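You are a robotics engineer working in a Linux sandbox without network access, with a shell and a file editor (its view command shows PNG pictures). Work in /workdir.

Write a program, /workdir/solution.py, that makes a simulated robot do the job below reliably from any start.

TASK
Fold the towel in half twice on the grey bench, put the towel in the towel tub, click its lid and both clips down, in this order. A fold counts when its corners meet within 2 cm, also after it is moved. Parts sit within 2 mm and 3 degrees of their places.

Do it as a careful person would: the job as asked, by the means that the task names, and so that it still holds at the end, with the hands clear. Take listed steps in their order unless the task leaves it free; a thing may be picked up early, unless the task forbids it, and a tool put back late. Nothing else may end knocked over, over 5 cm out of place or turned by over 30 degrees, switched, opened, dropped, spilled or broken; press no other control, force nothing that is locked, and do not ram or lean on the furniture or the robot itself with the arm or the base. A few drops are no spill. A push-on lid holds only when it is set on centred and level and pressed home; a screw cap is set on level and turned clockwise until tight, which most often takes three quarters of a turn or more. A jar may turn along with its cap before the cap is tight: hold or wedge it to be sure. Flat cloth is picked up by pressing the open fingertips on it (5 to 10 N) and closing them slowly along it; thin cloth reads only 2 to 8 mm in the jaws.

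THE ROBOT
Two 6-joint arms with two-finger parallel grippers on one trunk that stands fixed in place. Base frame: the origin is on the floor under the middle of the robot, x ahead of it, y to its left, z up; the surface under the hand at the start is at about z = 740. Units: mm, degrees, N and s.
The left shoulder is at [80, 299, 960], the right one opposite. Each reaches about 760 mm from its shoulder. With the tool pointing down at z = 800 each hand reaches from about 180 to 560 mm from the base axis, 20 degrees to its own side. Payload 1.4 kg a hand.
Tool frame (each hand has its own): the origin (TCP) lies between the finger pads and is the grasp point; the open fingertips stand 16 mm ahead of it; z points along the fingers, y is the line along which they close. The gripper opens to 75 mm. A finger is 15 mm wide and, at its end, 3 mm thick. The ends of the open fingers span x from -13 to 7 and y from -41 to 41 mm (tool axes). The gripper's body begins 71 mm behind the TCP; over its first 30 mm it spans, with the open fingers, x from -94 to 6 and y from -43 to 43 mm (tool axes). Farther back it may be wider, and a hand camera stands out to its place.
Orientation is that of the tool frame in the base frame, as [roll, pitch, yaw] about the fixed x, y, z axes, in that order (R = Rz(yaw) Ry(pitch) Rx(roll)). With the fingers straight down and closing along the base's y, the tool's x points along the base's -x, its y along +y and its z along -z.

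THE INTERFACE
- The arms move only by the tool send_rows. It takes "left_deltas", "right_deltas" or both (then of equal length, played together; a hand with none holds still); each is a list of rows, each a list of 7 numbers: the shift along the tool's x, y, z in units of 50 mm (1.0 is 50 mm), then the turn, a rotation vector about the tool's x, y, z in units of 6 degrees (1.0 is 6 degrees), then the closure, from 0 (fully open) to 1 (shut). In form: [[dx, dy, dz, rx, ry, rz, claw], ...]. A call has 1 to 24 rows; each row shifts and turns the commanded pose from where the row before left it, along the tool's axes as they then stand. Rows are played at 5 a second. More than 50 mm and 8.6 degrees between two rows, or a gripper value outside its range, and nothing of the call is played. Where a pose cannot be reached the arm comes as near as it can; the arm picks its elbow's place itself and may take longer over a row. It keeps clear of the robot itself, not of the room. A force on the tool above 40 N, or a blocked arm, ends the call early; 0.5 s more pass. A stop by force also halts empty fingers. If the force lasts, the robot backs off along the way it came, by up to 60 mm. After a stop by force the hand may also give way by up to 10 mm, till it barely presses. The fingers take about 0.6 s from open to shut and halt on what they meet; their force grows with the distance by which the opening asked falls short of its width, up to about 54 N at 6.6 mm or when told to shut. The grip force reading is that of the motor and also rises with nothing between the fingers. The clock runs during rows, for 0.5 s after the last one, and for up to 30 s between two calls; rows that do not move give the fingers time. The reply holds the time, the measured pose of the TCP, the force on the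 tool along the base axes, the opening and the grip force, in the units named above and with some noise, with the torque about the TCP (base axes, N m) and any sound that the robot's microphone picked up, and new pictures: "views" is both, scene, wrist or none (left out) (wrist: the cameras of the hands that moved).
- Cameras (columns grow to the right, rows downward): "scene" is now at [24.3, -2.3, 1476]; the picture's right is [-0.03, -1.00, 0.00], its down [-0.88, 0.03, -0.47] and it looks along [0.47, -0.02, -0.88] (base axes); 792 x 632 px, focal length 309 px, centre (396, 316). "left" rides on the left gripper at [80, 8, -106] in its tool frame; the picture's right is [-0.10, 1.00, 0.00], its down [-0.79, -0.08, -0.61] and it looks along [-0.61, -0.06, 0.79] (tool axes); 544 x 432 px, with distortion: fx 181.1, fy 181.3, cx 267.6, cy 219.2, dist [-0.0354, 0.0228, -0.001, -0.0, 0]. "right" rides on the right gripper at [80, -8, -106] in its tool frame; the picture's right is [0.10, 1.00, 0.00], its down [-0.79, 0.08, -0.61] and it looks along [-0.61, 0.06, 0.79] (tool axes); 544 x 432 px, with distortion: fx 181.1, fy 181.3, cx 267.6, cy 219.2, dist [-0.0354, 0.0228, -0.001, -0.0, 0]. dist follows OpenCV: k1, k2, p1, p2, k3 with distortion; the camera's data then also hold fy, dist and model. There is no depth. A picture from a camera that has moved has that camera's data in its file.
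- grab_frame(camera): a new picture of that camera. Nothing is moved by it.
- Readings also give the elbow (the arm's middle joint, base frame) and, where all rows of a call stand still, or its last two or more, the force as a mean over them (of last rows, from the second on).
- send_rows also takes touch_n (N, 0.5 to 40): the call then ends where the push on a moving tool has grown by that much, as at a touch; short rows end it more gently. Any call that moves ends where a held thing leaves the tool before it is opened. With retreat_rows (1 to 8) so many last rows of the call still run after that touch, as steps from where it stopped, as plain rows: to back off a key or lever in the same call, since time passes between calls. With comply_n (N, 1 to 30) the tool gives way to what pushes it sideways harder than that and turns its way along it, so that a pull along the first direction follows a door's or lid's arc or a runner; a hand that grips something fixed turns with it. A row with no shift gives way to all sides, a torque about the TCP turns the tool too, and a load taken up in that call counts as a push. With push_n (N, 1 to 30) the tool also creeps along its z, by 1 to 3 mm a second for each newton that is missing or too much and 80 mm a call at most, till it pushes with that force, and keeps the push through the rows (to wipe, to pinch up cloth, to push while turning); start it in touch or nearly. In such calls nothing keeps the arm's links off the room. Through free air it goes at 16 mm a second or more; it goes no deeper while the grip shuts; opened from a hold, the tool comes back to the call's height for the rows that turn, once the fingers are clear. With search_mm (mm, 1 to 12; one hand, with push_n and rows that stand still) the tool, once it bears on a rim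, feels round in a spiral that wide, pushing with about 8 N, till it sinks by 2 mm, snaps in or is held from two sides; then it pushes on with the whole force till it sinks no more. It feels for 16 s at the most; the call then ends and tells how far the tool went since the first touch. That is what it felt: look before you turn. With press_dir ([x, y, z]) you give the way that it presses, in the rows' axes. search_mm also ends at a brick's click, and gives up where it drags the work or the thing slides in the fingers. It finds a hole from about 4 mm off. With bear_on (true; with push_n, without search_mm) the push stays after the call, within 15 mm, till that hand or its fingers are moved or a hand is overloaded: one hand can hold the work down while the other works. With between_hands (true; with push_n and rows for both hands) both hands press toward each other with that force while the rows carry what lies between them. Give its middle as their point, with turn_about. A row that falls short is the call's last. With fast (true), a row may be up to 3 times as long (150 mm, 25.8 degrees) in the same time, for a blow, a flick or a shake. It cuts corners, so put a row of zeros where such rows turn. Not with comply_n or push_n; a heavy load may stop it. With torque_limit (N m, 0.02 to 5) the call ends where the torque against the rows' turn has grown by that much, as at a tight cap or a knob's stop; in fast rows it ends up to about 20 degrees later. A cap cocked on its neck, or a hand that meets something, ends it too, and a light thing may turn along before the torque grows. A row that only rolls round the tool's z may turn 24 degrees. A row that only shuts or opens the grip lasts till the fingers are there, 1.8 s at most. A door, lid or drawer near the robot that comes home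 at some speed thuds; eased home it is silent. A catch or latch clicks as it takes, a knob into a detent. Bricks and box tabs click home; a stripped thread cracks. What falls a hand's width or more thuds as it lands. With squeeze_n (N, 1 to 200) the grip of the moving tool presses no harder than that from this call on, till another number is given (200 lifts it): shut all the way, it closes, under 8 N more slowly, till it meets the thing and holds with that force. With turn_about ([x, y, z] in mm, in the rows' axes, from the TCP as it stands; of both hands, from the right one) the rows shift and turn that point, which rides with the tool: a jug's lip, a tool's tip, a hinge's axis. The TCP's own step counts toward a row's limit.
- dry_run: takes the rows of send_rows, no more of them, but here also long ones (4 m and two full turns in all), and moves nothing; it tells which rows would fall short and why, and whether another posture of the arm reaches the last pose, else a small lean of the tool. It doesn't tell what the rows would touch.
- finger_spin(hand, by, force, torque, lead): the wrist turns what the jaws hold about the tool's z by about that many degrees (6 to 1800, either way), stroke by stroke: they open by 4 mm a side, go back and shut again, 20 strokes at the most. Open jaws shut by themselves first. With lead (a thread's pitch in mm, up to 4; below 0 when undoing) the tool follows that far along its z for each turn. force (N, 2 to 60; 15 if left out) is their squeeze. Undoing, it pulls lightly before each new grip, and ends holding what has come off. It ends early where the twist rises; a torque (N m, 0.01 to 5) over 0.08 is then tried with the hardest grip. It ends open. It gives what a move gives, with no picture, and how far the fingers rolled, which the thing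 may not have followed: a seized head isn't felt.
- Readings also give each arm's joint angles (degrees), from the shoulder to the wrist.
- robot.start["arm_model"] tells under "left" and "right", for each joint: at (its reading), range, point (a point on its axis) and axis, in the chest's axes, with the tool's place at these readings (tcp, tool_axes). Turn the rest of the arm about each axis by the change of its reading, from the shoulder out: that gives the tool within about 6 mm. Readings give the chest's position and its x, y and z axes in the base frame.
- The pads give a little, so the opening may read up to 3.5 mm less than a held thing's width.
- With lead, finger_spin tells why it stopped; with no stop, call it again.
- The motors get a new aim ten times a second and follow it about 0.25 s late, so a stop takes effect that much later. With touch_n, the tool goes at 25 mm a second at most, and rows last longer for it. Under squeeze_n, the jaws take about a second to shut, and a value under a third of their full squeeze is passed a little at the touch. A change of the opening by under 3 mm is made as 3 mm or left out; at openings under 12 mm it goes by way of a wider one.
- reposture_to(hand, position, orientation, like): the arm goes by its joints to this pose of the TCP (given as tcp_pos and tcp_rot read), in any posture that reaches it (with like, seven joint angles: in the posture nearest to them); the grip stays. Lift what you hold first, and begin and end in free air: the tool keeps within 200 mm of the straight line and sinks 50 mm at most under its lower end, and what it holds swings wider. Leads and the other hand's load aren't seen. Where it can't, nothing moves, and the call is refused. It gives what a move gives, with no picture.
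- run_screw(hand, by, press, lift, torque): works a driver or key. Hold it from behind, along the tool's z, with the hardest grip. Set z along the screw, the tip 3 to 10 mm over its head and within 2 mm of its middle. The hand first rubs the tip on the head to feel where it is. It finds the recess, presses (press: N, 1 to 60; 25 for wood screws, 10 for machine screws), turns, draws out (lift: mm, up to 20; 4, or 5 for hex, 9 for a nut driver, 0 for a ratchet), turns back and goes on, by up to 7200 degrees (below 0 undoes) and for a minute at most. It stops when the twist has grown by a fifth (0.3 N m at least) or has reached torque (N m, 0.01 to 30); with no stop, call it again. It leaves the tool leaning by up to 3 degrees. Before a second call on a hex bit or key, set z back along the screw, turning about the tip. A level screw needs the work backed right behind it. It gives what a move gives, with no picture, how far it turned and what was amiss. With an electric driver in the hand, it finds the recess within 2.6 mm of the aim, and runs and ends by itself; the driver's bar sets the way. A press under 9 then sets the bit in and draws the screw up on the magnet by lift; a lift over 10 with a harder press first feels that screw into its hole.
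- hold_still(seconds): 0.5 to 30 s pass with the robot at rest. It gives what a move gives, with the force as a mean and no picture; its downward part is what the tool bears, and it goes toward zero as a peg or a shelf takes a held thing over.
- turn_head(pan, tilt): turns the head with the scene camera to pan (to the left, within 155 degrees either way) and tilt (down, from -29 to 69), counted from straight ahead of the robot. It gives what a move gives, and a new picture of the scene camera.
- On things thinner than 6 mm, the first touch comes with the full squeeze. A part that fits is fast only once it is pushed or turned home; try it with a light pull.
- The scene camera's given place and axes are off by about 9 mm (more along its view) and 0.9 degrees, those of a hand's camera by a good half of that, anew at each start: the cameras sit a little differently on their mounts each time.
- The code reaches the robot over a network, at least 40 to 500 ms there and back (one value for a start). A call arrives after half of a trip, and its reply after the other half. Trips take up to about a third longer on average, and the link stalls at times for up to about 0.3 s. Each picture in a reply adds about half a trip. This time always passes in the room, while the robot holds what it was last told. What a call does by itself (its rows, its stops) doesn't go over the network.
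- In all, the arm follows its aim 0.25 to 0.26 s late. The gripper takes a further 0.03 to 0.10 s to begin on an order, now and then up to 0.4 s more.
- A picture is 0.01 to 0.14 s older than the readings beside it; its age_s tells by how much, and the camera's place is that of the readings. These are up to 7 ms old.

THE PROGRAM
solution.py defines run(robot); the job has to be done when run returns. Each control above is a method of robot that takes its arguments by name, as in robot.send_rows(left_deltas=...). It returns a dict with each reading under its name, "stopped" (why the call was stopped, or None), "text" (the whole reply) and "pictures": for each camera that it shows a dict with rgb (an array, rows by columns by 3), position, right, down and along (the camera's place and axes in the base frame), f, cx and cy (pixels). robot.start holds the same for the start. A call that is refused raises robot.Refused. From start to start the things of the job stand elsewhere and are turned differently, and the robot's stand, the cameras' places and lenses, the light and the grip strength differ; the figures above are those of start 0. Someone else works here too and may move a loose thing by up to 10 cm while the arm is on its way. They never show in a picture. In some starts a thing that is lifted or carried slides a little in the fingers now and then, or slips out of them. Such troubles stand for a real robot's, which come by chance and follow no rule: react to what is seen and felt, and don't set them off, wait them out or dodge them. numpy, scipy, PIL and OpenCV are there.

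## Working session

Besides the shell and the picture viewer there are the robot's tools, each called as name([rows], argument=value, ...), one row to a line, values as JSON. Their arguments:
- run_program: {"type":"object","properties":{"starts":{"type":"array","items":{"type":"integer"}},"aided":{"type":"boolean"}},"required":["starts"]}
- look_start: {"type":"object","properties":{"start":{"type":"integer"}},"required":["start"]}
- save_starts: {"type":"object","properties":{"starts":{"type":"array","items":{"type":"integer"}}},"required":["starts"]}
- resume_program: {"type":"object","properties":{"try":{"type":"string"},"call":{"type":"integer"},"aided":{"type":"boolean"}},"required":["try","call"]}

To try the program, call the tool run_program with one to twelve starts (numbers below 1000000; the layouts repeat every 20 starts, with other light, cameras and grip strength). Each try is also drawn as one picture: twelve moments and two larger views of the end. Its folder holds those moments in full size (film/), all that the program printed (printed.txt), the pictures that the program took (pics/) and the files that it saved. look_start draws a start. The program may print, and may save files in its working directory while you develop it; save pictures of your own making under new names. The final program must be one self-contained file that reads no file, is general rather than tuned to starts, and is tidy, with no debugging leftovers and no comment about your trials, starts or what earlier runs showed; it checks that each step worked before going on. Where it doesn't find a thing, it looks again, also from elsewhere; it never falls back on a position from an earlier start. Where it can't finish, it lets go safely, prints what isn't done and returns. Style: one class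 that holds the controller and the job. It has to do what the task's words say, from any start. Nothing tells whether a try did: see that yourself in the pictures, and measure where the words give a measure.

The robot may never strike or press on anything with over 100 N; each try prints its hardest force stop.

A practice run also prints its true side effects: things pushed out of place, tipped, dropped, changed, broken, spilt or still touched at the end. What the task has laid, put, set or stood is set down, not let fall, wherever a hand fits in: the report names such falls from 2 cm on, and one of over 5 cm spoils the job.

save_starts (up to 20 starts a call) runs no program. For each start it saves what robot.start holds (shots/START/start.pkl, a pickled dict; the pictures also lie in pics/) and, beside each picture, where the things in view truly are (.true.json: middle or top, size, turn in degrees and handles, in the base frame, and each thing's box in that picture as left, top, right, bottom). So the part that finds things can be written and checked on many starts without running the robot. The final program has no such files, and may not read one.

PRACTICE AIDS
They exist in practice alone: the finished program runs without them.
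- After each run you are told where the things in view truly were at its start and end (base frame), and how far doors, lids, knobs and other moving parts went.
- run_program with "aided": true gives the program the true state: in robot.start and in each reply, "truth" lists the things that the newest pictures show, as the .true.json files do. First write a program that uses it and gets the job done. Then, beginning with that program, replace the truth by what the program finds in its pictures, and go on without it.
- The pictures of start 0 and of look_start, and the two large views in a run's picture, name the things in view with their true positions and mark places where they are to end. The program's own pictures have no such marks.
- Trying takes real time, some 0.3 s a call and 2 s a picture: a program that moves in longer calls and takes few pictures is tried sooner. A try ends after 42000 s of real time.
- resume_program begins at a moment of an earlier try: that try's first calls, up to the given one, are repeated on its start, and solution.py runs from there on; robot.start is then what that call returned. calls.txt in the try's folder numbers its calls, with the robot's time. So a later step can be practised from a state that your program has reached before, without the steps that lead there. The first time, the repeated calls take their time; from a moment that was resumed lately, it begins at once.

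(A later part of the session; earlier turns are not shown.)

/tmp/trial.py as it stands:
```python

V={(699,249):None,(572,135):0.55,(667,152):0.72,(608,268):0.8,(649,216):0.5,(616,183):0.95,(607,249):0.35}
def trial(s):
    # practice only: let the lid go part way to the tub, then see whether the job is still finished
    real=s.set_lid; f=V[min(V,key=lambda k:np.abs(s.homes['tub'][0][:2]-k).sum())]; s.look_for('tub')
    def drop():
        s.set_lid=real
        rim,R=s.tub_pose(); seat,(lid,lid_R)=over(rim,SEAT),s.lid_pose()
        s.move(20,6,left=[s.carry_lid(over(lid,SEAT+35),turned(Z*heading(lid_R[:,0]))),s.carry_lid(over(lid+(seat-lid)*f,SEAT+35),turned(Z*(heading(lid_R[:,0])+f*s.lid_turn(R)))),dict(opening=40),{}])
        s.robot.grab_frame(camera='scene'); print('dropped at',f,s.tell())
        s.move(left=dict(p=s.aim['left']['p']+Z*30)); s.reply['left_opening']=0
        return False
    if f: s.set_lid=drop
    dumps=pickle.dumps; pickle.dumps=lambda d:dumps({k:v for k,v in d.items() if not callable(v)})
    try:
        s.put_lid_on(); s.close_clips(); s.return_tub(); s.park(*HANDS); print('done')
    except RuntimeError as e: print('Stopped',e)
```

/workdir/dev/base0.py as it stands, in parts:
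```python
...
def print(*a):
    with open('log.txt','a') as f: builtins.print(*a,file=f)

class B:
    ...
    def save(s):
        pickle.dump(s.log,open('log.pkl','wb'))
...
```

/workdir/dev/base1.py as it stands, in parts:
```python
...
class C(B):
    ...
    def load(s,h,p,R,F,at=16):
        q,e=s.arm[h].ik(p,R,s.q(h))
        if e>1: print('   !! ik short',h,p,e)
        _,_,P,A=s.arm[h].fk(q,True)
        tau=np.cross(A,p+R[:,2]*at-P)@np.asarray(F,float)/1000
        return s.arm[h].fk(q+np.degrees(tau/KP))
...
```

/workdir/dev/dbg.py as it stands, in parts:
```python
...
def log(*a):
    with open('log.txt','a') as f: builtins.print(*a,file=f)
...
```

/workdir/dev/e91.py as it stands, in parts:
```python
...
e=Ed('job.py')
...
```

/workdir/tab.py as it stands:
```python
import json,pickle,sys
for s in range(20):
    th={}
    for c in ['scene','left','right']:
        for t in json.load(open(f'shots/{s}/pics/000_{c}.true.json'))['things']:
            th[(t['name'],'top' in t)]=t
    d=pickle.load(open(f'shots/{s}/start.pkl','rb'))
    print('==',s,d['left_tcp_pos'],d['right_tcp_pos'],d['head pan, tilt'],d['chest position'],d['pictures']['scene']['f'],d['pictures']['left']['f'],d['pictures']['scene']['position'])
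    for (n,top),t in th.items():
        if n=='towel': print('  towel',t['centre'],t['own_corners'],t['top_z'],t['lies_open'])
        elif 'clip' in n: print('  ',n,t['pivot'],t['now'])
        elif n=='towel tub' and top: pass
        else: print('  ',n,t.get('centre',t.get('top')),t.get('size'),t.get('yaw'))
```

```bash
cd /workdir/runs/105_start427732; python3 - <<'E'
import pickle,numpy as np
np.set_printoptions(precision=2,suppress=True,linewidth=200)
L,snaps=pickle.load(open('log.pkl','rb'))
for i in range(95,len(L)):
    n,k,r=L[i]
    if n!='send_rows': print(i,n); continue
    print(i,n,{a:(len(b) if isinstance(b,list) else b) for a,b in k.items()},'t',r['t'],'pos',r['right_tcp_pos'],r['right_tcp_rot'],'F',r['right_wrist_force'],'T',r['right_wrist_torque'],'o',r['right_opening'],r['right_grip_force'],r['stopped'], 'q',r['right_joint angles'])
print(L[102][2]['text'])
print(np.array(L[102][1]['right_deltas']))
for i in (100,101,102):
  for x in L[i][2].get('truth') or []:
    if 'tub' in x['name'] or x['name']=='towel': print(i,x)
E
python3 -c "
from PIL import Image
ims=[Image.open('/workdir/runs/105_start427732/pics/'+f) for f in ['121_right.png','125_right.png']]
W,H=ims[0].size
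m=Image.new('RGB',(W*2,H))
for i,im in enumerate(ims): m.paste(im,((i%3)*W,(i//3)*H))
m=m.resize((W*3,int(H*1.5)))
m.save('/workdir/pics/z.png')"
```

```text
95 grab_frame
96 send_rows {'right_deltas': 7} t 220.4 pos [396.0, -98.9, 997.0] [-171.0, 17.5, -175.3] F [-1.8, -1.1, -0.9] T [0.03, -0.03, 0.01] o 4.7 9.4 None q [34.7, 25.8, 0.0, 68.4, 75.1, 106.5, 29.8]
97 grab_frame
98 grab_frame
99 send_rows {'right_deltas': 24} t 226.6 pos [391.2, 9.2, 782.2] [-151.4, 14.6, -171.0] F [-2.5, -2.5, -0.9] T [-0.01, -0.03, 0.03] o 4.7 9.0 None q [50.2, 71.0, 0.0, 41.5, 77.4, 120.4, 47.6]
100 send_rows {'right_deltas': 3} t 227.9 pos [390.5, 14.8, 769.7] [-162.0, 16.3, -172.9] F [5.1, 6.7, -0.4] T [-0.06, -0.02, -0.02] o 4.8 9.0 None q [48.6, 60.3, 0.0, 62.6, 57.5, 114.1, 44.2]
101 grab_frame
102 send_rows {'right_deltas': 12} t 229.5 pos [390.2, 14.5, 768.2] [-162.4, 16.0, -172.9] F [0.0, 1.6, 0.2] T [0.0, 0.03, -0.01] o 29.8 0.0 stopped in row 2 (right hand): the force on the tool passed its limit at 40 N (the readings are from after the stop); the commanded pose is now the measured one q [48.5, 60.3, 0.0, 63.0, 56.9, 113.6, 43.9]
103 send_rows {'left_deltas': 8} t 232.2 pos [391.0, 15.0, 768.2] [-162.5, 16.1, -172.9] F [0.4, 1.0, 0.5] T [0.01, -0.01, 0.02] o 22.8 0.1 None q [48.4, 60.3, 0.0, 62.9, 56.8, 113.6, 43.8]
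104 send_rows {'left_deltas': 6} t 234.1 pos [391.0, 15.0, 768.2] [-162.5, 16.1, -172.9] F [-1.0, 0.1, 0.8] T [-0.05, 0.02, 0.01] o 22.8 0.1 None q [48.4, 60.3, 0.0, 62.9, 56.8, 113.6, 43.8]
105 send_rows {'right_deltas': 8} t 237.0 pos [390.6, 13.2, 843.9] [-162.2, 15.9, -173.2] F [0.5, -0.2, -1.3] T [0.01, -0.04, 0.01] o 74.9 0.1 None q [48.3, 55.2, 0.0, 55.0, 70.3, 113.7, 44.1]
106 send_rows {'right_deltas': 17} t 241.2 pos [280.1, -563.4, 992.6] [179.5, 4.6, 133.5] F [-0.5, 0.8, -0.1] T [-0.02, 0.01, 0.03] o 74.9 0.0 None q [-50.1, 21.7, 0.0, 75.1, 78.6, 89.2, -3.5]
107 grab_frame
t: 229.5
left_tcp_pos: [255.7, 559.2, 989.8]
left_tcp_rot: [-178.2, -0.6, -130.7]
left_wrist_force: [0.8, 0.9, 0.4]
left_wrist_torque: [0.02, -0.03, -0.04]
left_opening: 29.7
left_grip_force: 0.0
left_joint angles: [-53.3, 22.4, 0.0, 75.6, 82.7, 88.2, -4.1]
left_elbow: [132.1, 397.0, 1203.8]
right_tcp_pos: [390.2, 14.5, 768.2]
right_tcp_rot: [-162.4, 16.0, -172.9]
right_wrist_force: [0.0, 1.6, 0.2]
right_wrist_torque: [0.0, 0.03, -0.01]
right_opening: 29.8
right_grip_force: 0.0
right_joint angles: [48.5, 60.3, 0.0, 63.0, 56.9, 113.6, 43.9]
right_elbow: [224.8, -112.9, 1091.0]
right joints allow a turn about the tool's z of: [70.0, -170.0]
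chest position: [-0.2, -0.0, 960.1]
chest axes: [[1.0, 0.0, 0.0], [0.0, 1.0, 0.0], [0.0, 0.0, 1.0]]
head pan, tilt: [2.7, 62.3]
stops so far: 1, the hardest at 40 N
stopped in row 2 (right hand): the force on the tool passed its limit at 40 N (the readings are from after the stop); the commanded pose is now the measured one
[[ 0.   -0.    0.   -0.   -0.    0.    0.79]
 [-0.    0.    0.   -0.   -0.    0.    0.6 ]
 [-0.    0.    0.   -0.   -0.    0.    0.6 ]
 [-0.05  0.03 -0.18 -0.    0.   -0.    0.6 ]
 [-0.05  0.03 -0.18 -0.    0.   -0.    0.6 ]
 [-0.06 -0.02 -0.19 -0.    0.   -0.    0.6 ]
 [-0.06 -0.02 -0.19 -0.    0.   -0.    0.6 ]
 [-0.06 -0.02 -0.19 -0.    0.   -0.    0.6 ]
 [-0.06 -0.06 -0.18 -0.   -0.    0.    0.6 ]
 [-0.06 -0.06 -0.18 -0.   -0.    0.    0.6 ]
 [-0.06 -0.06 -0.18  0.    0.   -0.    0.6 ]
 [-0.06 -0.06 -0.18 -0.   -0.    0.    0.6 ]]
100 {'name': 'towel', 'centre': [389.0, -71.0, 750.0], 'corners': [[447.0, 13.0, 764.0], [310.0, -1.0, 774.0], [320.0, -166.0, 752.0], [468.0, -150.0, 752.0]], 'top_z': 777.0, 'own_corners': [[449.0, 8.0, 771.0], [447.0, 13.0, 764.0], [450.0, -3.0, 777.0], [454.0, 4.0, 772.0]], 'lies_open': 0.25}
100 {'name': 'towel tub', 'top': [387.0, -64.0, 744.0], 'size': [220.0, 204.0], 'yaw': -90.0}
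100 {'name': 'towel tub', 'centre': [387.0, -64.0, 769.0], 'size': [226.0, 210.0, 58.0], 'yaw': -90.0, 'tilt': 0, 'foot_top_z': [740.0, 798.0]}
100 {'name': 'blue tub lid', 'centre': [296.0, 292.0, 758.0], 'size': [234.0, 218.0, 37.0], 'yaw': -92.0, 'tilt': 0, 'foot_top_z': [740.0, 777.0]}
100 {'name': 'right tub clip', 'centre': [290.0, 160.0, 754.0], 'handles': [[290.0, 147.0, 756.0]], 'moves': 'turns', 'axis': [-1.0, 0.04, 0.0], 'pivot': [291.0, 173.0, 750.0], 'now': 99.9, 'shut_open': [0.0, 100.0]}
100 {'name': 'left tub clip', 'centre': [301.0, 425.0, 754.0], 'handles': [[301.0, 437.0, 756.0]], 'moves': 'turns', 'axis': [1.0, -0.04, 0.0], 'pivot': [300.0, 411.0, 750.0], 'now': 99.9, 'shut_open': [0.0, 100.0]}
101 {'name': 'towel', 'centre': [389.0, -71.0, 750.0], 'corners': [[447.0, 13.0, 764.0], [310.0, -1.0, 774.0], [320.0, -166.0, 752.0], [468.0, -150.0, 752.0]], 'top_z': 777.0, 'own_corners': [[449.0, 8.0, 771.0], [447.0, 13.0, 764.0], [450.0, -3.0, 777.0], [454.0, 4.0, 772.0]], 'lies_open': 0.25}
101 {'name': 'towel tub', 'top': [387.0, -64.0, 744.0], 'size': [220.0, 204.0], 'yaw': -90.0}
101 {'name': 'towel tub', 'centre': [387.0, -64.0, 769.0], 'size': [226.0, 210.0, 58.0], 'yaw': -90.0, 'tilt': 0, 'foot_top_z': [740.0, 798.0]}
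101 {'name': 'blue tub lid', 'centre': [296.0, 292.0, 758.0], 'size': [234.0, 218.0, 37.0], 'yaw': -92.0, 'tilt': 0, 'foot_top_z': [740.0, 777.0]}
101 {'name': 'right tub clip', 'centre': [290.0, 160.0, 754.0], 'handles': [[290.0, 147.0, 756.0]], 'moves': 'turns', 'axis': [-1.0, 0.04, 0.0], 'pivot': [291.0, 173.0, 750.0], 'now': 99.9, 'shut_open': [0.0, 100.0]}
101 {'name': 'left tub clip', 'centre': [301.0, 425.0, 754.0], 'handles': [[301.0, 437.0, 756.0]], 'moves': 'turns', 'axis': [1.0, -0.04, 0.0], 'pivot': [300.0, 411.0, 750.0], 'now': 99.9, 'shut_open': [0.0, 100.0]}
102 {'name': 'towel', 'centre': [388.0, -67.0, 749.0], 'corners': [[453.0, 19.0, 764.0], [311.0, 3.0, 775.0], [319.0, -162.0, 751.0], [464.0, -152.0, 748.0]], 'top_z': 776.0, 'own_corners': [[449.0, 21.0, 763.0], [448.0, 22.0, 756.0], [450.0, 16.0, 767.0], [453.0, 19.0, 764.0]], 'lies_open': 0.26}
102 {'name': 'towel tub', 'top': [387.0, -59.0, 744.0], 'size': [220.0, 204.0], 'yaw': -90.0}
102 {'name': 'towel tub', 'centre': [387.0, -59.0, 769.0], 'size': [226.0, 210.0, 58.0], 'yaw': -90.0, 'tilt': 0, 'foot_top_z': [740.0, 798.0]}
102 {'name': 'blue tub lid', 'centre': [296.0, 292.0, 758.0], 'size': [234.0, 218.0, 37.0], 'yaw': -92.0, 'tilt': 0, 'foot_top_z': [740.0, 777.0]}
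102 {'name': 'right tub clip', 'centre': [290.0, 160.0, 754.0], 'handles': [[290.0, 147.0, 756.0]], 'moves': 'turns', 'axis': [-1.0, 0.04, 0.0], 'pivot': [291.0, 173.0, 750.0], 'now': 99.9, 'shut_open': [0.0, 100.0]}
102 {'name': 'left tub clip', 'centre': [301.0, 425.0, 754.0], 'handles': [[301.0, 437.0, 756.0]], 'moves': 'turns', 'axis': [1.0, -0.04, 0.0], 'pivot': [300.0, 411.0, 750.0], 'now': 99.9, 'shut_open': [0.0, 100.0]}
```

View /workdir/pics/z.png

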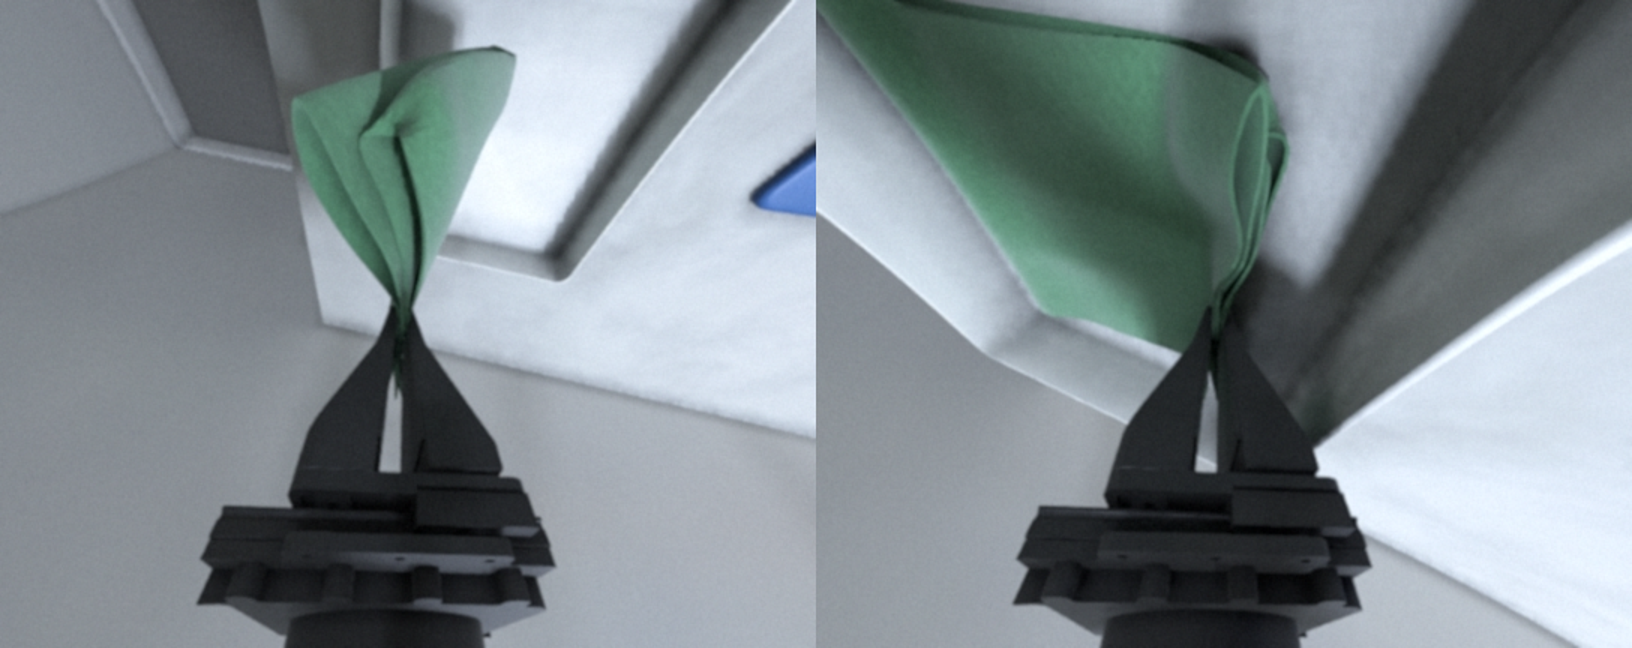

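```bash
cd /workdir/dev; cat > tb.py <<'E'
import sys,re,glob,pickle,numpy as np
from multiprocessing import Pool
def one(d):
    if not glob.glob(d+'/log.pkl'): return
    L,snaps=pickle.load(open(d+'/log.pkl','rb')); txt=open(d+'/log.txt').read()
    def T(i,n): return next(x for _,_,r in L[i::-1] for x in r.get('truth') or [] if x['name']==n and 'centre' in x)
    I=[int(m) for m in re.findall(r'#(\d+) t\d+ r\d+ lay_packet ',txt)]
    if len(I)<3: return
    a,b,c=[T(i,'towel tub') for i in I[-3:]]
    lp=[tuple(map(float,m)) for m in re.findall(r'lay_packet +r\((\S+) (\S+) (\S+)\) e(\d+) o(\S+)',txt)]
    drape,tilt=map(float,re.findall(r'take_packet \((\S+) (\S+)\)',txt)[0])
    yaw=(a['yaw']+45)%180-45
    half=(113 if abs(yaw)>45 else 105)
    tw=T(I[-1],'towel'); C=np.array(tw['corners'])
    ys=np.sort(C[:,1])-c['centre'][1]
    return '%-18s %s drape %.0f tilt %2.0f tip-tub %5.1f gap %5.1f z %4.1f | moved %s %s | towel y %s half %d'%(d.split('/')[-1],'x' if abs(yaw)>45 else 'a',drape,tilt,lp[-2][1]-a['centre'][1],half-(lp[-2][1]-a['centre'][1]),lp[-2][2],np.subtract(b['centre'],a['centre'])[:2],np.subtract(c['centre'],b['centre'])[:2],ys,half)
if __name__=='__main__':
    for r in Pool(6).map(one,[d for b in sys.argv[1:] for d in sorted(glob.glob(f'/workdir/runs/{b}_start*'))]):
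        if r: print(r)
E
python3 tb.py 094 100 101 105; grep -l "force on the tool" ../runs/0[7-9]*/log.txt ../runs/1*/log.txt
```

```text
094_start4002      x drape 164 tilt 15 tip-tub  59.0 gap  54.0 z 20.8 | moved [0. 0.] [-1.  4.] | towel y [-92. -92.  84.  85.] half 113
094_start4010      x drape 158 tilt 15 tip-tub  49.2 gap  63.8 z 17.5 | moved [0. 0.] [0. 2.] | towel y [-97. -96.  50.  74.] half 113
094_start4011      a drape 167 tilt 15 tip-tub  17.0 gap  88.0 z 21.1 | moved [0. 0.] [-7. -1.] | towel y [-65. -56.  71.  92.] half 105
094_start4012      x drape 159 tilt 15 tip-tub  45.5 gap  67.5 z 19.4 | moved [0. 0.] [0. 3.] | towel y [-99. -89.  76.  86.] half 113
094_start4013      a drape 157 tilt 15 tip-tub  13.0 gap  92.0 z 19.8 | moved [0. 0.] [0. 0.] | towel y [-75. -68.  67.  79.] half 105
094_start4014      a drape 155 tilt 15 tip-tub  17.0 gap  88.0 z 18.3 | moved [0. 0.] [0. 0.] | towel y [-72. -71.  74.  78.] half 105
094_start4015      a drape 160 tilt 15 tip-tub  12.0 gap  93.0 z 17.5 | moved [0. 0.] [0. 0.] | towel y [-80. -79.  69.  71.] half 105
094_start4016      x drape 156 tilt 15 tip-tub  47.3 gap  65.7 z 19.0 | moved [0. 0.] [0. 0.] | towel y [-99. -98.  78.  79.] half 113
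094_start4017      x drape 160 tilt 18 tip-tub  49.0 gap  64.0 z 15.4 | moved [0. 0.] [0. 4.] | towel y [-109.  -96.   67.   80.] half 113
094_start4018      x drape 157 tilt 15 tip-tub  51.6 gap  61.4 z 15.4 | moved [0. 0.] [0. 1.] | towel y [-106.  -95.   70.   77.] half 113
094_start4019      x drape 159 tilt 18 tip-tub  55.0 gap  58.0 z 13.3 | moved [0. 0.] [0. 1.] | towel y [-109.  -99.   66.   74.] half 113
094_start4022      x drape 157 tilt 18 tip-tub  56.0 gap  57.0 z 19.3 | moved [0. 0.] [0. 3.] | towel y [-105.  -95.   69.   81.] half 113
100_start5012      x drape 158 tilt 15 tip-tub  46.8 gap  66.2 z 16.5 | moved [0. 0.] [0. 3.] | towel y [-103.  -94.   71.   83.] half 113
100_start6000      x drape 158 tilt 15 tip-tub  52.8 gap  60.2 z 18.3 | moved [0. 0.] [-1.  3.] | towel y [-106. -104.   70.   72.] half 113
100_start6001      x drape 163 tilt 15 tip-tub  57.8 gap  55.2 z 17.1 | moved [0. 0.] [0. 5.] | towel y [-106. -101.   70.   77.] half 113
100_start6002      x drape 158 tilt 18 tip-tub  57.0 gap  56.0 z 17.5 | moved [0. 0.] [0. 1.] | towel y [-104.  -89.   72.   88.] half 113
100_start6003      x drape 156 tilt 15 tip-tub  59.0 gap  54.0 z 18.6 | moved [0. 0.] [0. 1.] | towel y [-90. -87.  87.  89.] half 113
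100_start6004      x drape 158 tilt 15 tip-tub  52.0 gap  61.0 z 14.8 | moved [0. 0.] [0. 2.] | towel y [-88. -87.  88.  90.] half 113
100_start6005      a drape 158 tilt 15 tip-tub  14.0 gap  91.0 z 16.7 | moved [0. 0.] [0. 0.] | towel y [-74. -71.  76.  76.] half 105
100_start6006      a drape 156 tilt 15 tip-tub  14.0 gap  91.0 z 17.5 | moved [0. 0.] [0. 0.] | towel y [-72. -70.  74.  76.] half 105
100_start6007      a drape 161 tilt 15 tip-tub  12.0 gap  93.0 z 16.4 | moved [0. 0.] [-1.  0.] | towel y [-80. -77.  68.  68.] half 105
100_start6008      a drape 154 tilt 15 tip-tub  12.0 gap  93.0 z 15.8 | moved [0. 0.] [0. 0.] | towel y [-80. -75.  70.  72.] half 105
100_start6009      x drape 154 tilt 15 tip-tub  57.1 gap  55.9 z 20.2 | moved [0. 0.] [0. 2.] | towel y [-103. -101.   74.   75.] half 113
100_start6010      x drape 158 tilt 15 tip-tub  51.0 gap  62.0 z 17.9 | moved [0. 0.] [0. 1.] | towel y [-110.  -94.   64.   77.] half 113
101_start139977    x drape 157 tilt 18 tip-tub  50.0 gap  63.0 z 19.5 | moved [0. 0.] [0. 1.] | towel y [-105. -103.   70.   72.] half 113
101_start248815    a drape 157 tilt 15 tip-tub  12.0 gap  93.0 z 21.2 | moved [0. 0.] [0. 0.] | towel y [-76. -75.  71.  73.] half 105
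101_start355519    x drape 158 tilt 18 tip-tub  46.0 gap  67.0 z 20.5 | moved [0. 0.] [0. 0.] | towel y [-110. -103.   66.   74.] half 113
101_start427732    x drape 159 tilt 15 tip-tub  49.3 gap  63.7 z 17.6 | moved [0. 0.] [0. 5.] | towel y [-101.  -84.   73.   88.] half 113
101_start48165     a drape 157 tilt 15 tip-tub  13.0 gap  92.0 z 19.2 | moved [0. 0.] [0. 0.] | towel y [-78. -74.  70.  73.] half 105
101_start571636    x drape 160 tilt 15 tip-tub  48.3 gap  64.7 z 20.5 | moved [0. 0.] [0. 3.] | towel y [-100. -100.   76.   77.] half 113
101_start613929    x drape 159 tilt 15 tip-tub  59.9 gap  53.1 z 18.6 | moved [0. 0.] [0. 1.] | towel y [-107. -102.   58.   75.] half 113
101_start660194    a drape 159 tilt 15 tip-tub  13.0 gap  92.0 z 19.8 | moved [0. 0.] [0. 0.] | towel y [-83. -72.  69.  75.] half 105
101_start782263    x drape 157 tilt 15 tip-tub  60.0 gap  53.0 z 18.4 | moved [0. 0.] [0. 2.] | towel y [-96. -88.  82.  85.] half 113
101_start816411    a drape 158 tilt 15 tip-tub  19.0 gap  86.0 z 18.7 | moved [0. 0.] [0. 0.] | towel y [-78. -72.  69.  78.] half 105
101_start904358    x drape 159 tilt 15 tip-tub  52.1 gap  60.9 z 18.7 | moved [0. 0.] [0. 0.] | towel y [-109.  -96.   65.   77.] half 113
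101_start93253     a drape 158 tilt 15 tip-tub  12.0 gap  93.0 z 19.1 | moved [0. 0.] [0. 0.] | towel y [-80. -65.  64.  83.] half 105
105_start4002      x drape 157 tilt 18 tip-tub  56.0 gap  57.0 z 18.1 | moved [0. 0.] [-1.  2.] | towel y [-95. -91.  82.  88.] half 113
105_start4014      a drape 161 tilt 15 tip-tub  15.0 gap  90.0 z 19.3 | moved [0. 0.] [0. 0.] | towel y [-81. -64.  67.  82.] half 105
105_start6003      x drape 158 tilt 15 tip-tub  62.0 gap  51.0 z 16.1 | moved [0. 0.] [0. 3.] | towel y [-90. -88.  87.  88.] half 113
105_start6004      x drape 160 tilt 15 tip-tub  49.0 gap  64.0 z 18.4 | moved [0. 0.] [0. 1.] | towel y [-97. -95.  74.  78.] half 113
105_start7103      x drape 156 tilt 18 tip-tub  59.0 gap  54.0 z 21.0 | moved [0. 0.] [0. 0.] | towel y [-99. -97.  77.  78.] half 113
105_start8000      x drape 160 tilt 15 tip-tub  54.6 gap  58.4 z 19.8 | moved [0. 0.] [0. 3.] | towel y [-103.  -98.   74.   81.] half 113
105_start8006      a drape 157 tilt 15 tip-tub  17.0 gap  88.0 z 18.9 | moved [0. 0.] [0. 0.] | towel y [-76. -74.  72.  78.] half 105
105_start8009      x drape 154 tilt 15 tip-tub  53.5 gap  59.5 z 24.9 | moved [0. 0.] [0. 0.] | towel y [-95. -92.  60.  71.] half 113
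105_start8011      a drape 155 tilt 15 tip-tub  19.0 gap  86.0 z 19.6 | moved [0. 0.] [0. 0.] | towel y [-76. -70.  70.  80.] half 105
105_start8015      a drape 165 tilt 15 tip-tub   5.0 gap 100.0 z 17.8 | moved [0. 0.] [0. 0.] | towel y [-78. -68.  62.  81.] half 105
105_start8017      x drape 156 tilt 18 tip-tub  44.0 gap  69.0 z 18.0 | moved [0. 0.] [0. 2.] | towel y [-98. -94.  78.  84.] half 113
../runs/105_start427732/log.txt
```

```bash
cd /workdir/dev; python3 n2.py 105 | tail -30; python3 tab.py 105; python3 tab2.py | tail -12; cat res2.py
```

```text
start lie | F1 | folded spread (side out) | turned | in tub | end | grips z/opening | slides
4002 x |  6  7 | 11 (  2  -2) | 13 (  1   0) | 11 (  4   6) | 12 top 24 | 9/2.7 9/4.8 | 0 1 pinches 1
4014 a |  7  5 | 15 ( -4  -3) | 19 ( -4  -2) |  9 ( -4   4) |  9 top 19 | 6/3.1 7/4.7 | 0 1 pinches 1
6003 x |  7  4 | 11 (  3  -4) | 18 (  3   0) | 19 (  5   4) | 18 top 24 | 9/2.9 3/14.6 7/5.1 | 0 3 pinches 2
6004 x |  5  8 |  8 ( -1  -2) | 12 ( -2  -0) |  8 ( -1   4) |  7 top 29 | 5/2.9 7/4.9 | 1 1 pinches 1
7103 x |  9  5 |  8 (  2  -2) | 11 (  0  -1) |  8 (  2   3) |  7 top 19 | 8/3.1 9/4.8 | 0 1 pinches 1
8000 x |  7  6 | 10 ( -0  -4) | 13 ( -2  -2) |  9 (  2   4) |  9 top 20 | 0/3.0 8/5.2 | 0 1 pinches 1
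8006 a |  6  6 | 10 ( -5  -2) | 12 ( -6   0) |  9 ( -6   3) |  9 top 18 | 8/3.1 10/5.0 | 1 1 pinches 1
8009 x |  9  6 | 15 ( -4 -10) | 16 ( -4  -8) | 13 ( -4  -2) | 13 top 34 | 4/2.9 7/4.3 | 0 1 pinches 1
8011 a |  5  6 | 10 (  0  -6) | 15 (  0  -4) |  8 (  0   4) |  8 top 21 | 2/2.9 7/5.2 | 0 1 pinches 2
8015 a |  7  8 | 17 (  2 -10) | 20 (  0  -8) |  7 (  2   0) |  8 top 20 | 6/3.0 3/15.9 8/4.8 | 0 3 pinches 1
8017 x |  8  6 |  9 ( -2  -2) | 12 ( -3   0) | 10 (  2   4) | 10 top 42 | 6/3.2 7/4.9 | 0 2 pinches 2
427732 x |  7  5 |  9 ( -3  -2) | 14 ( -2  -2) | 20 ( -4  10) |  8 top 35 | 3/3.0 4/4.8 | 0 2 pinches 2
16x 094_4016        x394 t15 d 15 | x416 t15 d 19 o5.2 |  -2  -6,  -2  -6,  -5  12,  -0   6, 10 top20
16x 101_571636      x398 t15 d 18 | x413 t15 d 15 o5.0 |   1  -2,   0   0,   4  15,   1   5,  9 top18
17x 078_337         x400 t18 d 16 | x426 t18 d 14 o4.9 |  -4  -4,  -5  -2,  -2  12,  -4   6, 12 top19
17x 088_503077      x400 t15 d 15 | x431 t18 d 19 o4.7 |  -4  -6,  -4  -4,  -1  10,  -3  -2, 10 top25
17x 094_4017        x399 t15 d 15 | x432 t18 d 15 o4.6 |  -4  -4,  -4  -2,   0  12,  -3   5, 13 top21
17x 101_139977      x403 t15 d 13 | x431 t18 d 18 o4.8 |  -4  -6,  -4  -5,  -6   7,  -4   4,  9 top19
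18x 078_338         x396 t15 d 15 | x427 t15 d 18 o4.7 |  -3 -10,  -4  -9,  -6   4,  -4   1, 12 top19
18x 094_4018        x401 t15 d 16 | x434 t15 d 18 o5.0 |  -2  -4,  -3  -3,  -4   6,  -2   4,  9 top24
18x 101_904358      x395 t15 d 15 | x424 t15 d 16 o4.9 |   2  -9,   2  -9,   0   6,   2  -1,  9 top19
19x 078_339         x399 t18 d 11 | x430 t18 d 15 o5.1 |  -0  -4,  -1  -4,  -0   6,   1   3, 11 top22
19x 094_4019        x400 t15 d 12 | x423 t18 d 16 o4.6 |  -2  -4,  -3  -3,  -3   4,  -2   2,  9 top26
19x 101_355519      x397 t15 d 15 | x426 t18 d 17 o5.0 |  -2  -4,  -2  -2,  -1   6,  -1   4, 10 top19
# res2.py trial.py 'dict(...)' RUN:CALL ... : like res.py for several moments, told apart by the robot's time
import sys,pickle,base64,zlib,os
S={}
for a in sys.argv[3:]:
    run,call=a.split(':'); call=int(call); b,s=run.split('/')
    L,snaps=pickle.load(open(f'/workdir/runs/{b}_start{s}/log.pkl','rb')); k=max(k for k in snaps if k<=call+(L[call+1][0]=="grab_frame"))
    S[(L[call][2]['t'],*L[call][2]['right_tcp_pos'])]=base64.b64encode(zlib.compress(snaps[k])); print(a,k)
open('/tmp/trial.py','w').write('\nV=%s\n'%sys.argv[2]+open(sys.argv[1]).read())
open('/tmp/snap.py','w').write("import base64,zlib\nSNAP=%r\ndef variant(b):\n    now=np.r_[b.robot.start['t'],b.robot.start['right_tcp_pos']]\n    b.__dict__.update(pickle.loads(zlib.decompress(base64.b64decode(SNAP[min(SNAP,key=lambda k:np.abs(now-k).sum())])))); Exp.run=trial\n"%S)
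os.system('sh /workdir/dev/mk.sh /tmp/trial.py /tmp/snap.py')multiprocessing.pool.RemoteTraceback: 
"""
Traceback (most recent call last):
  File "/workdir/dev/tab.py", line 13, in one
    r['held']=C(I('lay_packet')[-2]); r['hang']=C(I('lay_packet')[-3]); r['top']=T(len(L)-1)['top_z']-740
                                                  ~~~~~~~~~~~~~~~^^^^
IndexError: list index out of range
"""

The above exception was the direct cause of the following exception:

Traceback (most recent call last):
  File "/workdir/dev/tab.py", line 24, in <module>
    R=[r for r in Pool(6).map(one,[d for b in sys.argv[1:] for d in sorted(glob.glob(f'/workdir/runs/{b}_start*'))]) if r]
                  ~~~~~~~~~~~^^^^^^^^^^^^^^^^^^^^^^^^^^^^^^^^^^^^^^^^^^^^^^^^^^^^^^^^^^^^^^^^^^^^^^^^^^^^^^^^^^^^^^^
IndexError: list index out of range
```

```bash
cd /workdir/dev; cat l6.py; python3 l6.py 105; grep -n "take_hems\|slide_folded\|see_folded\|lay_packet\|take_packet" ../runs/105_start6003/log.txt | tail -32 | cut -c1-200
```

```text
import glob,sys,json,numpy as np
from PIL import Image,ImageDraw
import cur as S
ims=[]
for d in sorted(glob.glob(f'/workdir/runs/{sys.argv[1]}_start*')):
    fs=sorted(glob.glob(d+'/pics/*.png')); seq=''.join(f.split('_')[-1][0] for f in fs); print(d[-4:],seq,open(d+'/calls.txt').read().split('\n')[-2])
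    best=None
    for f in fs:
        if 'scene' in f:
            im=np.array(Image.open(f).convert('RGB')); v=dict(image=S.white_balanced(im,S.colour_cast(im))); p=S.patches(v,'green')
            if p and S.cv2.contourArea(p[0])>2000: best=f,p[0].mean(0)
    f,(x,y)=best; im=Image.open(f).convert('RGB').crop((int(x-70),int(y-65),int(x+70),int(y+65))).resize((350,325),Image.BICUBIC); ImageDraw.Draw(im).text((3,3),d[-4:]+' '+f[-13:],fill='red'); ims.append(im)
W=Image.new('RGB',(350*5,325*((len(ims)+4)//5)))
for i,im in enumerate(ims): W.paste(im,(i%5*350,i//5*325))
W.save('/workdir/pics/z.png')
4002 lrsslrlrlrllrrrrrrrrrrrrsllsrsrrslllslslslllrllls 123 258.3 s grab_frame
4014 lrsslrlrlrllrrrrrrrrrrrrsllsrsrrslllslslslllrllls 124 275.0 s grab_frame
7732 lrsslrlrlrrlrrlrrllrlrrrrrrrrrrrrrrrsllsrsrs 107 241.3 s grab_frame
6003 lrsslrlrlrllrlrlrllrrrrrrrrrrrrrslrrlsrsrrslllslslslllrllls 151 317.3 s grab_frame
6004 lrsslrlrlrlrrrrrrrrrrrrrsllsrsrrsllslllslslslllrllls 131 297.1 s grab_frame
7103 lrsslrlrlrlrlrrrrrrrrrrrrsllsrsrrslllslslslllrllls 127 303.7 s grab_frame
8000 lrsslrlrlrlrrrrrrrrrrrrsllsrsrrslllslslslllrlsllls 127 329.2 s grab_frame
8006 lrsslrlrlrlrrrrrrrrrrrrrslsllsrsrrslllslslslllrllls 131 294.7 s grab_frame
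8009 lrsslrlrlrlrlrrrrrrrrrrrrsllssrsrrslllslslslllrlsllls 135 304.2 s grab_frame
8011 lrsslrlrlrrlrllrlrllrrrrrrrrrrrrsllsrsrrslllslslslllrllls 141 329.7 s grab_frame
8015 lrsslrlrlrrlrrrrrrrrrrrrrslrrlsrsrrslllslslslllrllls 138 314.1 s grab_frame
8017 lrsslrlrlrlrllllrrrrrrrrrrrrsllsrsrrslllslslslllrllls 133 278.6 s grab_frame
61:#42 t86 r227 take_hems  r(391 -395 21.9) e4 o2.9 | d 13 4 355 354 x355 c0(323 -421 761) c3(330 -66 742) top 771
62:    take_hems (392 (-9.8 20.0 5.6))
69:#57 t112 r334 see_folded  r(415 -233 110) e1 o74.7 | 
72:    see_folded ((403 211 6.0) 179)
73:#59 t116 r337 slide_folded  r(399 -268 20.0) e3 o74.7 | 
74:#61 t125 r387 slide_folded  r(396 -328 25.8) e6 o74.7 | d 8 3 2 11 x8 c0(506 -346 744) c3(505 -346 742) top 753
75:#62 t128 r390 see_folded  r(425 -367 109) e2 o74.7 | 
78:    see_folded ((448 11.4 6.0) 40)
79:#64 t130 r392 slide_folded  r(392 -316 20.5) e3 o74.7 | 
80:#65 t134 r411 slide_folded  r(390 -326 27.3) e4 o74.7 | d 12 5 2 18 x14 c0(467 -423 729) c3(466 -422 727) top 753
81:#66 t137 r413 see_folded  r(415 -364 111) e4 o74.7 | d 13 5 1 18 x14 c0(467 -423 728) c3(466 -422 727) top 753
84:    see_folded ((396 -22.8 6.0) 0.94)
92:#73 t149 r426 take_hems  r(410 -429 1.0) e4 o74.7 | 
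93:#74 t155 r440 take_hems  r(410 -396 -0.53) e5 o22.9 | d 10 3 5 16 x14 c0(465 -429 736) c3(463 -427 731) top 754
94:#75 t157 r452 take_hems  r(409 -395 2.6) e6 o14.6 | d 10 16 16 34 x31 c0(464 -431 745) c3(458 -427 730) top 761
95:#76 t159 r463 take_hems  r(413 -429 0.82) e4 o30.6 | d 19 11 4 31 x23 c0(468 -418 720) c3(466 -415 717) top 753
96:#77 t163 r471 see_folded  r(420 -366 110) e2 o75.0 | d 18 10 5 30 x22 c0(468 -419 721) c3(466 -416 717) top 753
99:    see_folded ((397 -26.7 6.0) 0.80)
100:#79 t165 r474 slide_folded  r(388 -340 20.8) e3 o75.0 | 
101:#80 t168 r493 slide_folded  r(388 -333 26.4) e5 o75.0 | d 11 10 1 18 x12 c0(468 -422 732) c3(467 -422 731) top 753
102:#81 t170 r497 see_folded  r(418 -372 107) e4 o75.0 | d 11 9 1 18 x12 c0(468 -422 732) c3(467 -422 731) top 753
105:    see_folded ((398 -20.1 6.0) -0.15)
106:#83 t173 r501 take_hems  r(413 -434 -1.4) e3 o75.0 | 
107:#84 t179 r515 take_hems  r(412 -400 -0.65) e4 o23.4 | d 10 8 1 16 x10 c0(468 -426 735) c3(467 -425 734) top 753
108:#85 t182 r529 take_hems  r(414 -400 6.6) e8 o5.1 | d 9 27 10 38 x37 c0(468 -432 747) c3(463 -430 738) top 759
109:#86 t183 r534 take_hems  r(411 -394 22.2) e5 o4.6 | d 7 35 7 39 x41 c0(465 -429 763) c3(460 -429 758) top 776
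110:    take_hems (415 (15.8 16.8 0.63))
111:#87 t187 r563 take_packet  r(411 -306 239) e5 o4.6 | d 6 43 20 59 x60 c0(472 -307 1003) c3(465 -326 1001) top 1004
112:    take_packet (158 15.0)
118:#95 t205 r679 lay_packet  r(417 -172 243) e1 o4.6 | d 8 40 28 64 x62 c0(479 -154 1003) c3(476 -182 1005) top 1006
120:#99 t212 r721 lay_packet  r(412 -65 16.1) e3 o5.0 | d 9 48 7 50 x50 c0(474 -51 770) c3(468 -53 773) top 780
121:#101 t215 r734 lay_packet  r(412 -51 98) e2 o29.8 | d 6 13 3 19 x16 c0(474 -36 750) c3(472 -39 751) top 764 tub(406 -124 769 91 0)
```

View /workdir/pics/z.png

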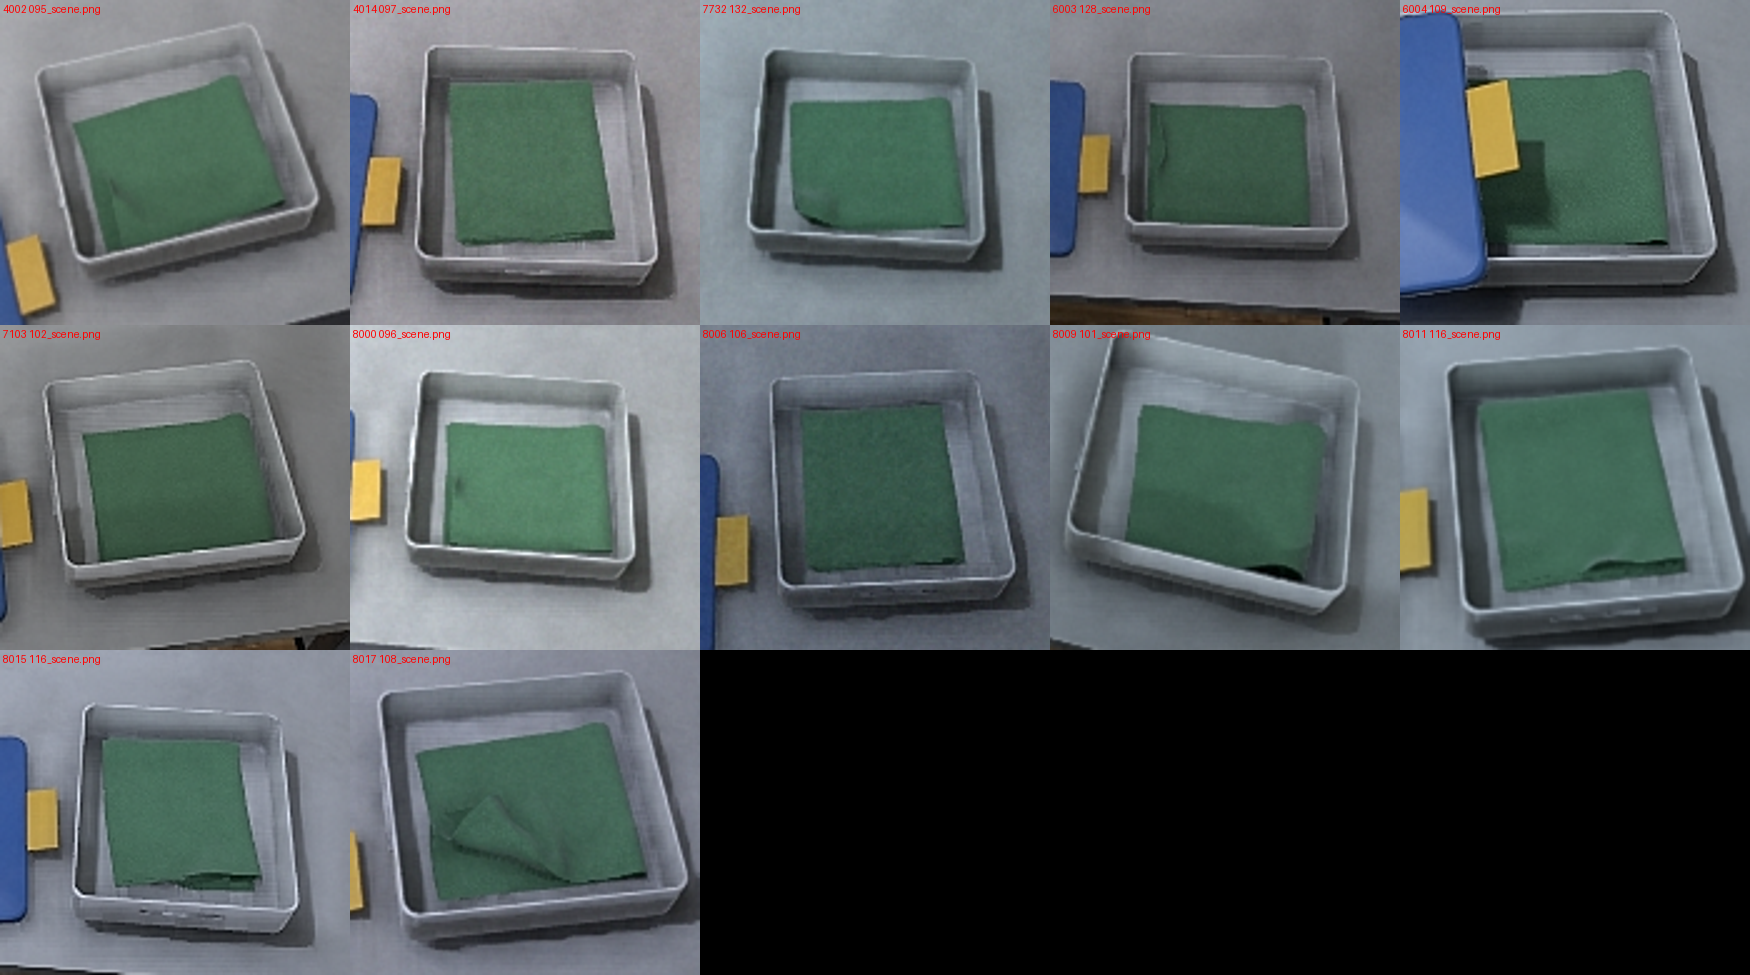

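```bash
cd /workdir/runs/105_start8017; ls pics/*.png | tr '\n' ' '; grep -n "take_hems\|slide_folded\|see_folded\|lay_packet\|take_packet" log.txt | tail -24 | cut -c1-200; python3 - <<'E'
import glob
from PIL import Image,ImageDraw
fs=sorted(glob.glob('pics/*.png')); seq=''.join(f.split('_')[-1][0] for f in fs)
i=seq.index('sllsrsrrs')
pick=[fs[i-1],fs[i+3],fs[i+4],fs[i+5],fs[i+6],fs[i+7]]
m=Image.new('RGB',(544*3,432*2))
for k,f in enumerate(pick):
    im=Image.open(f).convert('RGB')
    if 'scene' in f: im=im.crop((300,200,620,454)).resize((544,432),Image.BICUBIC)
    ImageDraw.Draw(im).text((3,3),f,fill='red'); m.paste(im,(k%3*544,k//3*432))
m.save('/workdir/pics/z.png')
E
```

```text
pics/000_left.png pics/000_right.png pics/000_scene.png pics/002_scene.png pics/005_left.png pics/006_right.png pics/013_left.png pics/014_right.png pics/016_left.png pics/017_right.png pics/020_left.png pics/021_right.png pics/024_left.png pics/027_left.png pics/029_left.png pics/032_left.png pics/041_right.png pics/050_right.png pics/051_right.png pics/053_right.png pics/054_right.png pics/058_right.png pics/059_right.png pics/062_right.png pics/064_right.png pics/066_right.png pics/073_right.png pics/078_right.png pics/079_scene.png pics/081_left.png pics/095_left.png pics/097_scene.png pics/099_right.png pics/100_scene.png pics/103_right.png pics/106_right.png pics/108_scene.png pics/110_left.png pics/112_left.png pics/115_left.png pics/116_scene.png pics/118_left.png pics/119_scene.png pics/125_left.png pics/126_scene.png pics/128_left.png pics/130_left.png pics/133_left.png pics/142_right.png pics/153_left.png pics/155_left.png pics/157_left.png pics/161_scene.png 50:#34 t78 r212 take_hems  r(399 -414 -2.8) e5 o24.1 | 
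51:#35 t80 r222 take_hems  r(401 -412 6.2) e6 o3.2 | d 7 6 357 358 x359 c0(350 -423 747) c3(336 -66 742) top 754
52:#36 t81 r226 take_hems  r(400 -410 23.5) e2 o2.9 | d 6 6 354 355 x357 c0(349 -421 762) c3(336 -67 742) top 771
53:    take_hems (401 (-9.4 17.6 3.2))
60:#51 t106 r327 see_folded  r(423 -238 110) e1 o75.1 | 
63:    see_folded ((404 219 6.0) 180)
64:#53 t110 r330 slide_folded  r(407 -273 21.6) e2 o75.1 | 
65:#55 t119 r377 slide_folded  r(402 -337 26.5) e5 o75.1 | d 5 6 5 8 x10 c0(495 -414 742) c3(499 -415 739) top 753
66:#56 t123 r379 see_folded  r(429 -377 110) e0 o75.1 | 
69:    see_folded ((411 -14.4 6.0) 1.5)
70:#58 t125 r381 slide_folded  r(407 -351 20.7) e2 o75.1 | 
71:#59 t128 r396 slide_folded  r(405 -355 25.5) e5 o75.1 | d 6 6 4 12 x10 c0(497 -421 739) c3(501 -421 737) top 753
72:#60 t130 r398 see_folded  r(435 -372 107) e4 o75.1 | 
75:    see_folded ((413 -19.0 6.0) 0.39)
82:#66 t140 r410 take_hems  r(429 -448 2.0) e1 o75.1 | tub(609 180 769 -83 0)
83:#67 t145 r421 take_hems  r(428 -414 -1.9) e4 o24.1 | d 5 7 4 11 x9 c0(497 -421 740) c3(501 -422 738) top 753
84:#68 t148 r438 take_hems  r(430 -411 6.8) e7 o4.9 | d 4 5 5 9 x9 c0(498 -421 756) c3(499 -424 751) top 759
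85:#69 t149 r445 take_hems  r(430 -409 22.7) e3 o4.9 | d 4 6 6 10 x10 c0(497 -418 774) c3(499 -422 769) top 776
86:    take_hems (430 (16.7 18.6 0.75))
87:#70 t153 r476 take_packet  r(430 -319 237) e5 o4.9 | d 5 9 5 17 x12 c0(492 -303 996) c3(494 -308 997) top 997
88:    take_packet (156 18.0)
94:#78 t170 r586 lay_packet  r(400 -195 238) e3 o4.9 | d 5 7 7 16 x13 c0(458 -172 996) c3(461 -179 998) top 998
96:#82 t177 r625 lay_packet  r(401 -92 18.0) e6 o4.9 | d 3 6 10 15 x13 c0(455 -62 769) c3(459 -70 774) top 781
97:#84 t180 r640 lay_packet  r(399 -77 96) e4 o29.9 | d 6 5 3 10 x7 c0(458 -50 751) c3(459 -53 752) top 783 tub(393 -134 769 -89 0)
```

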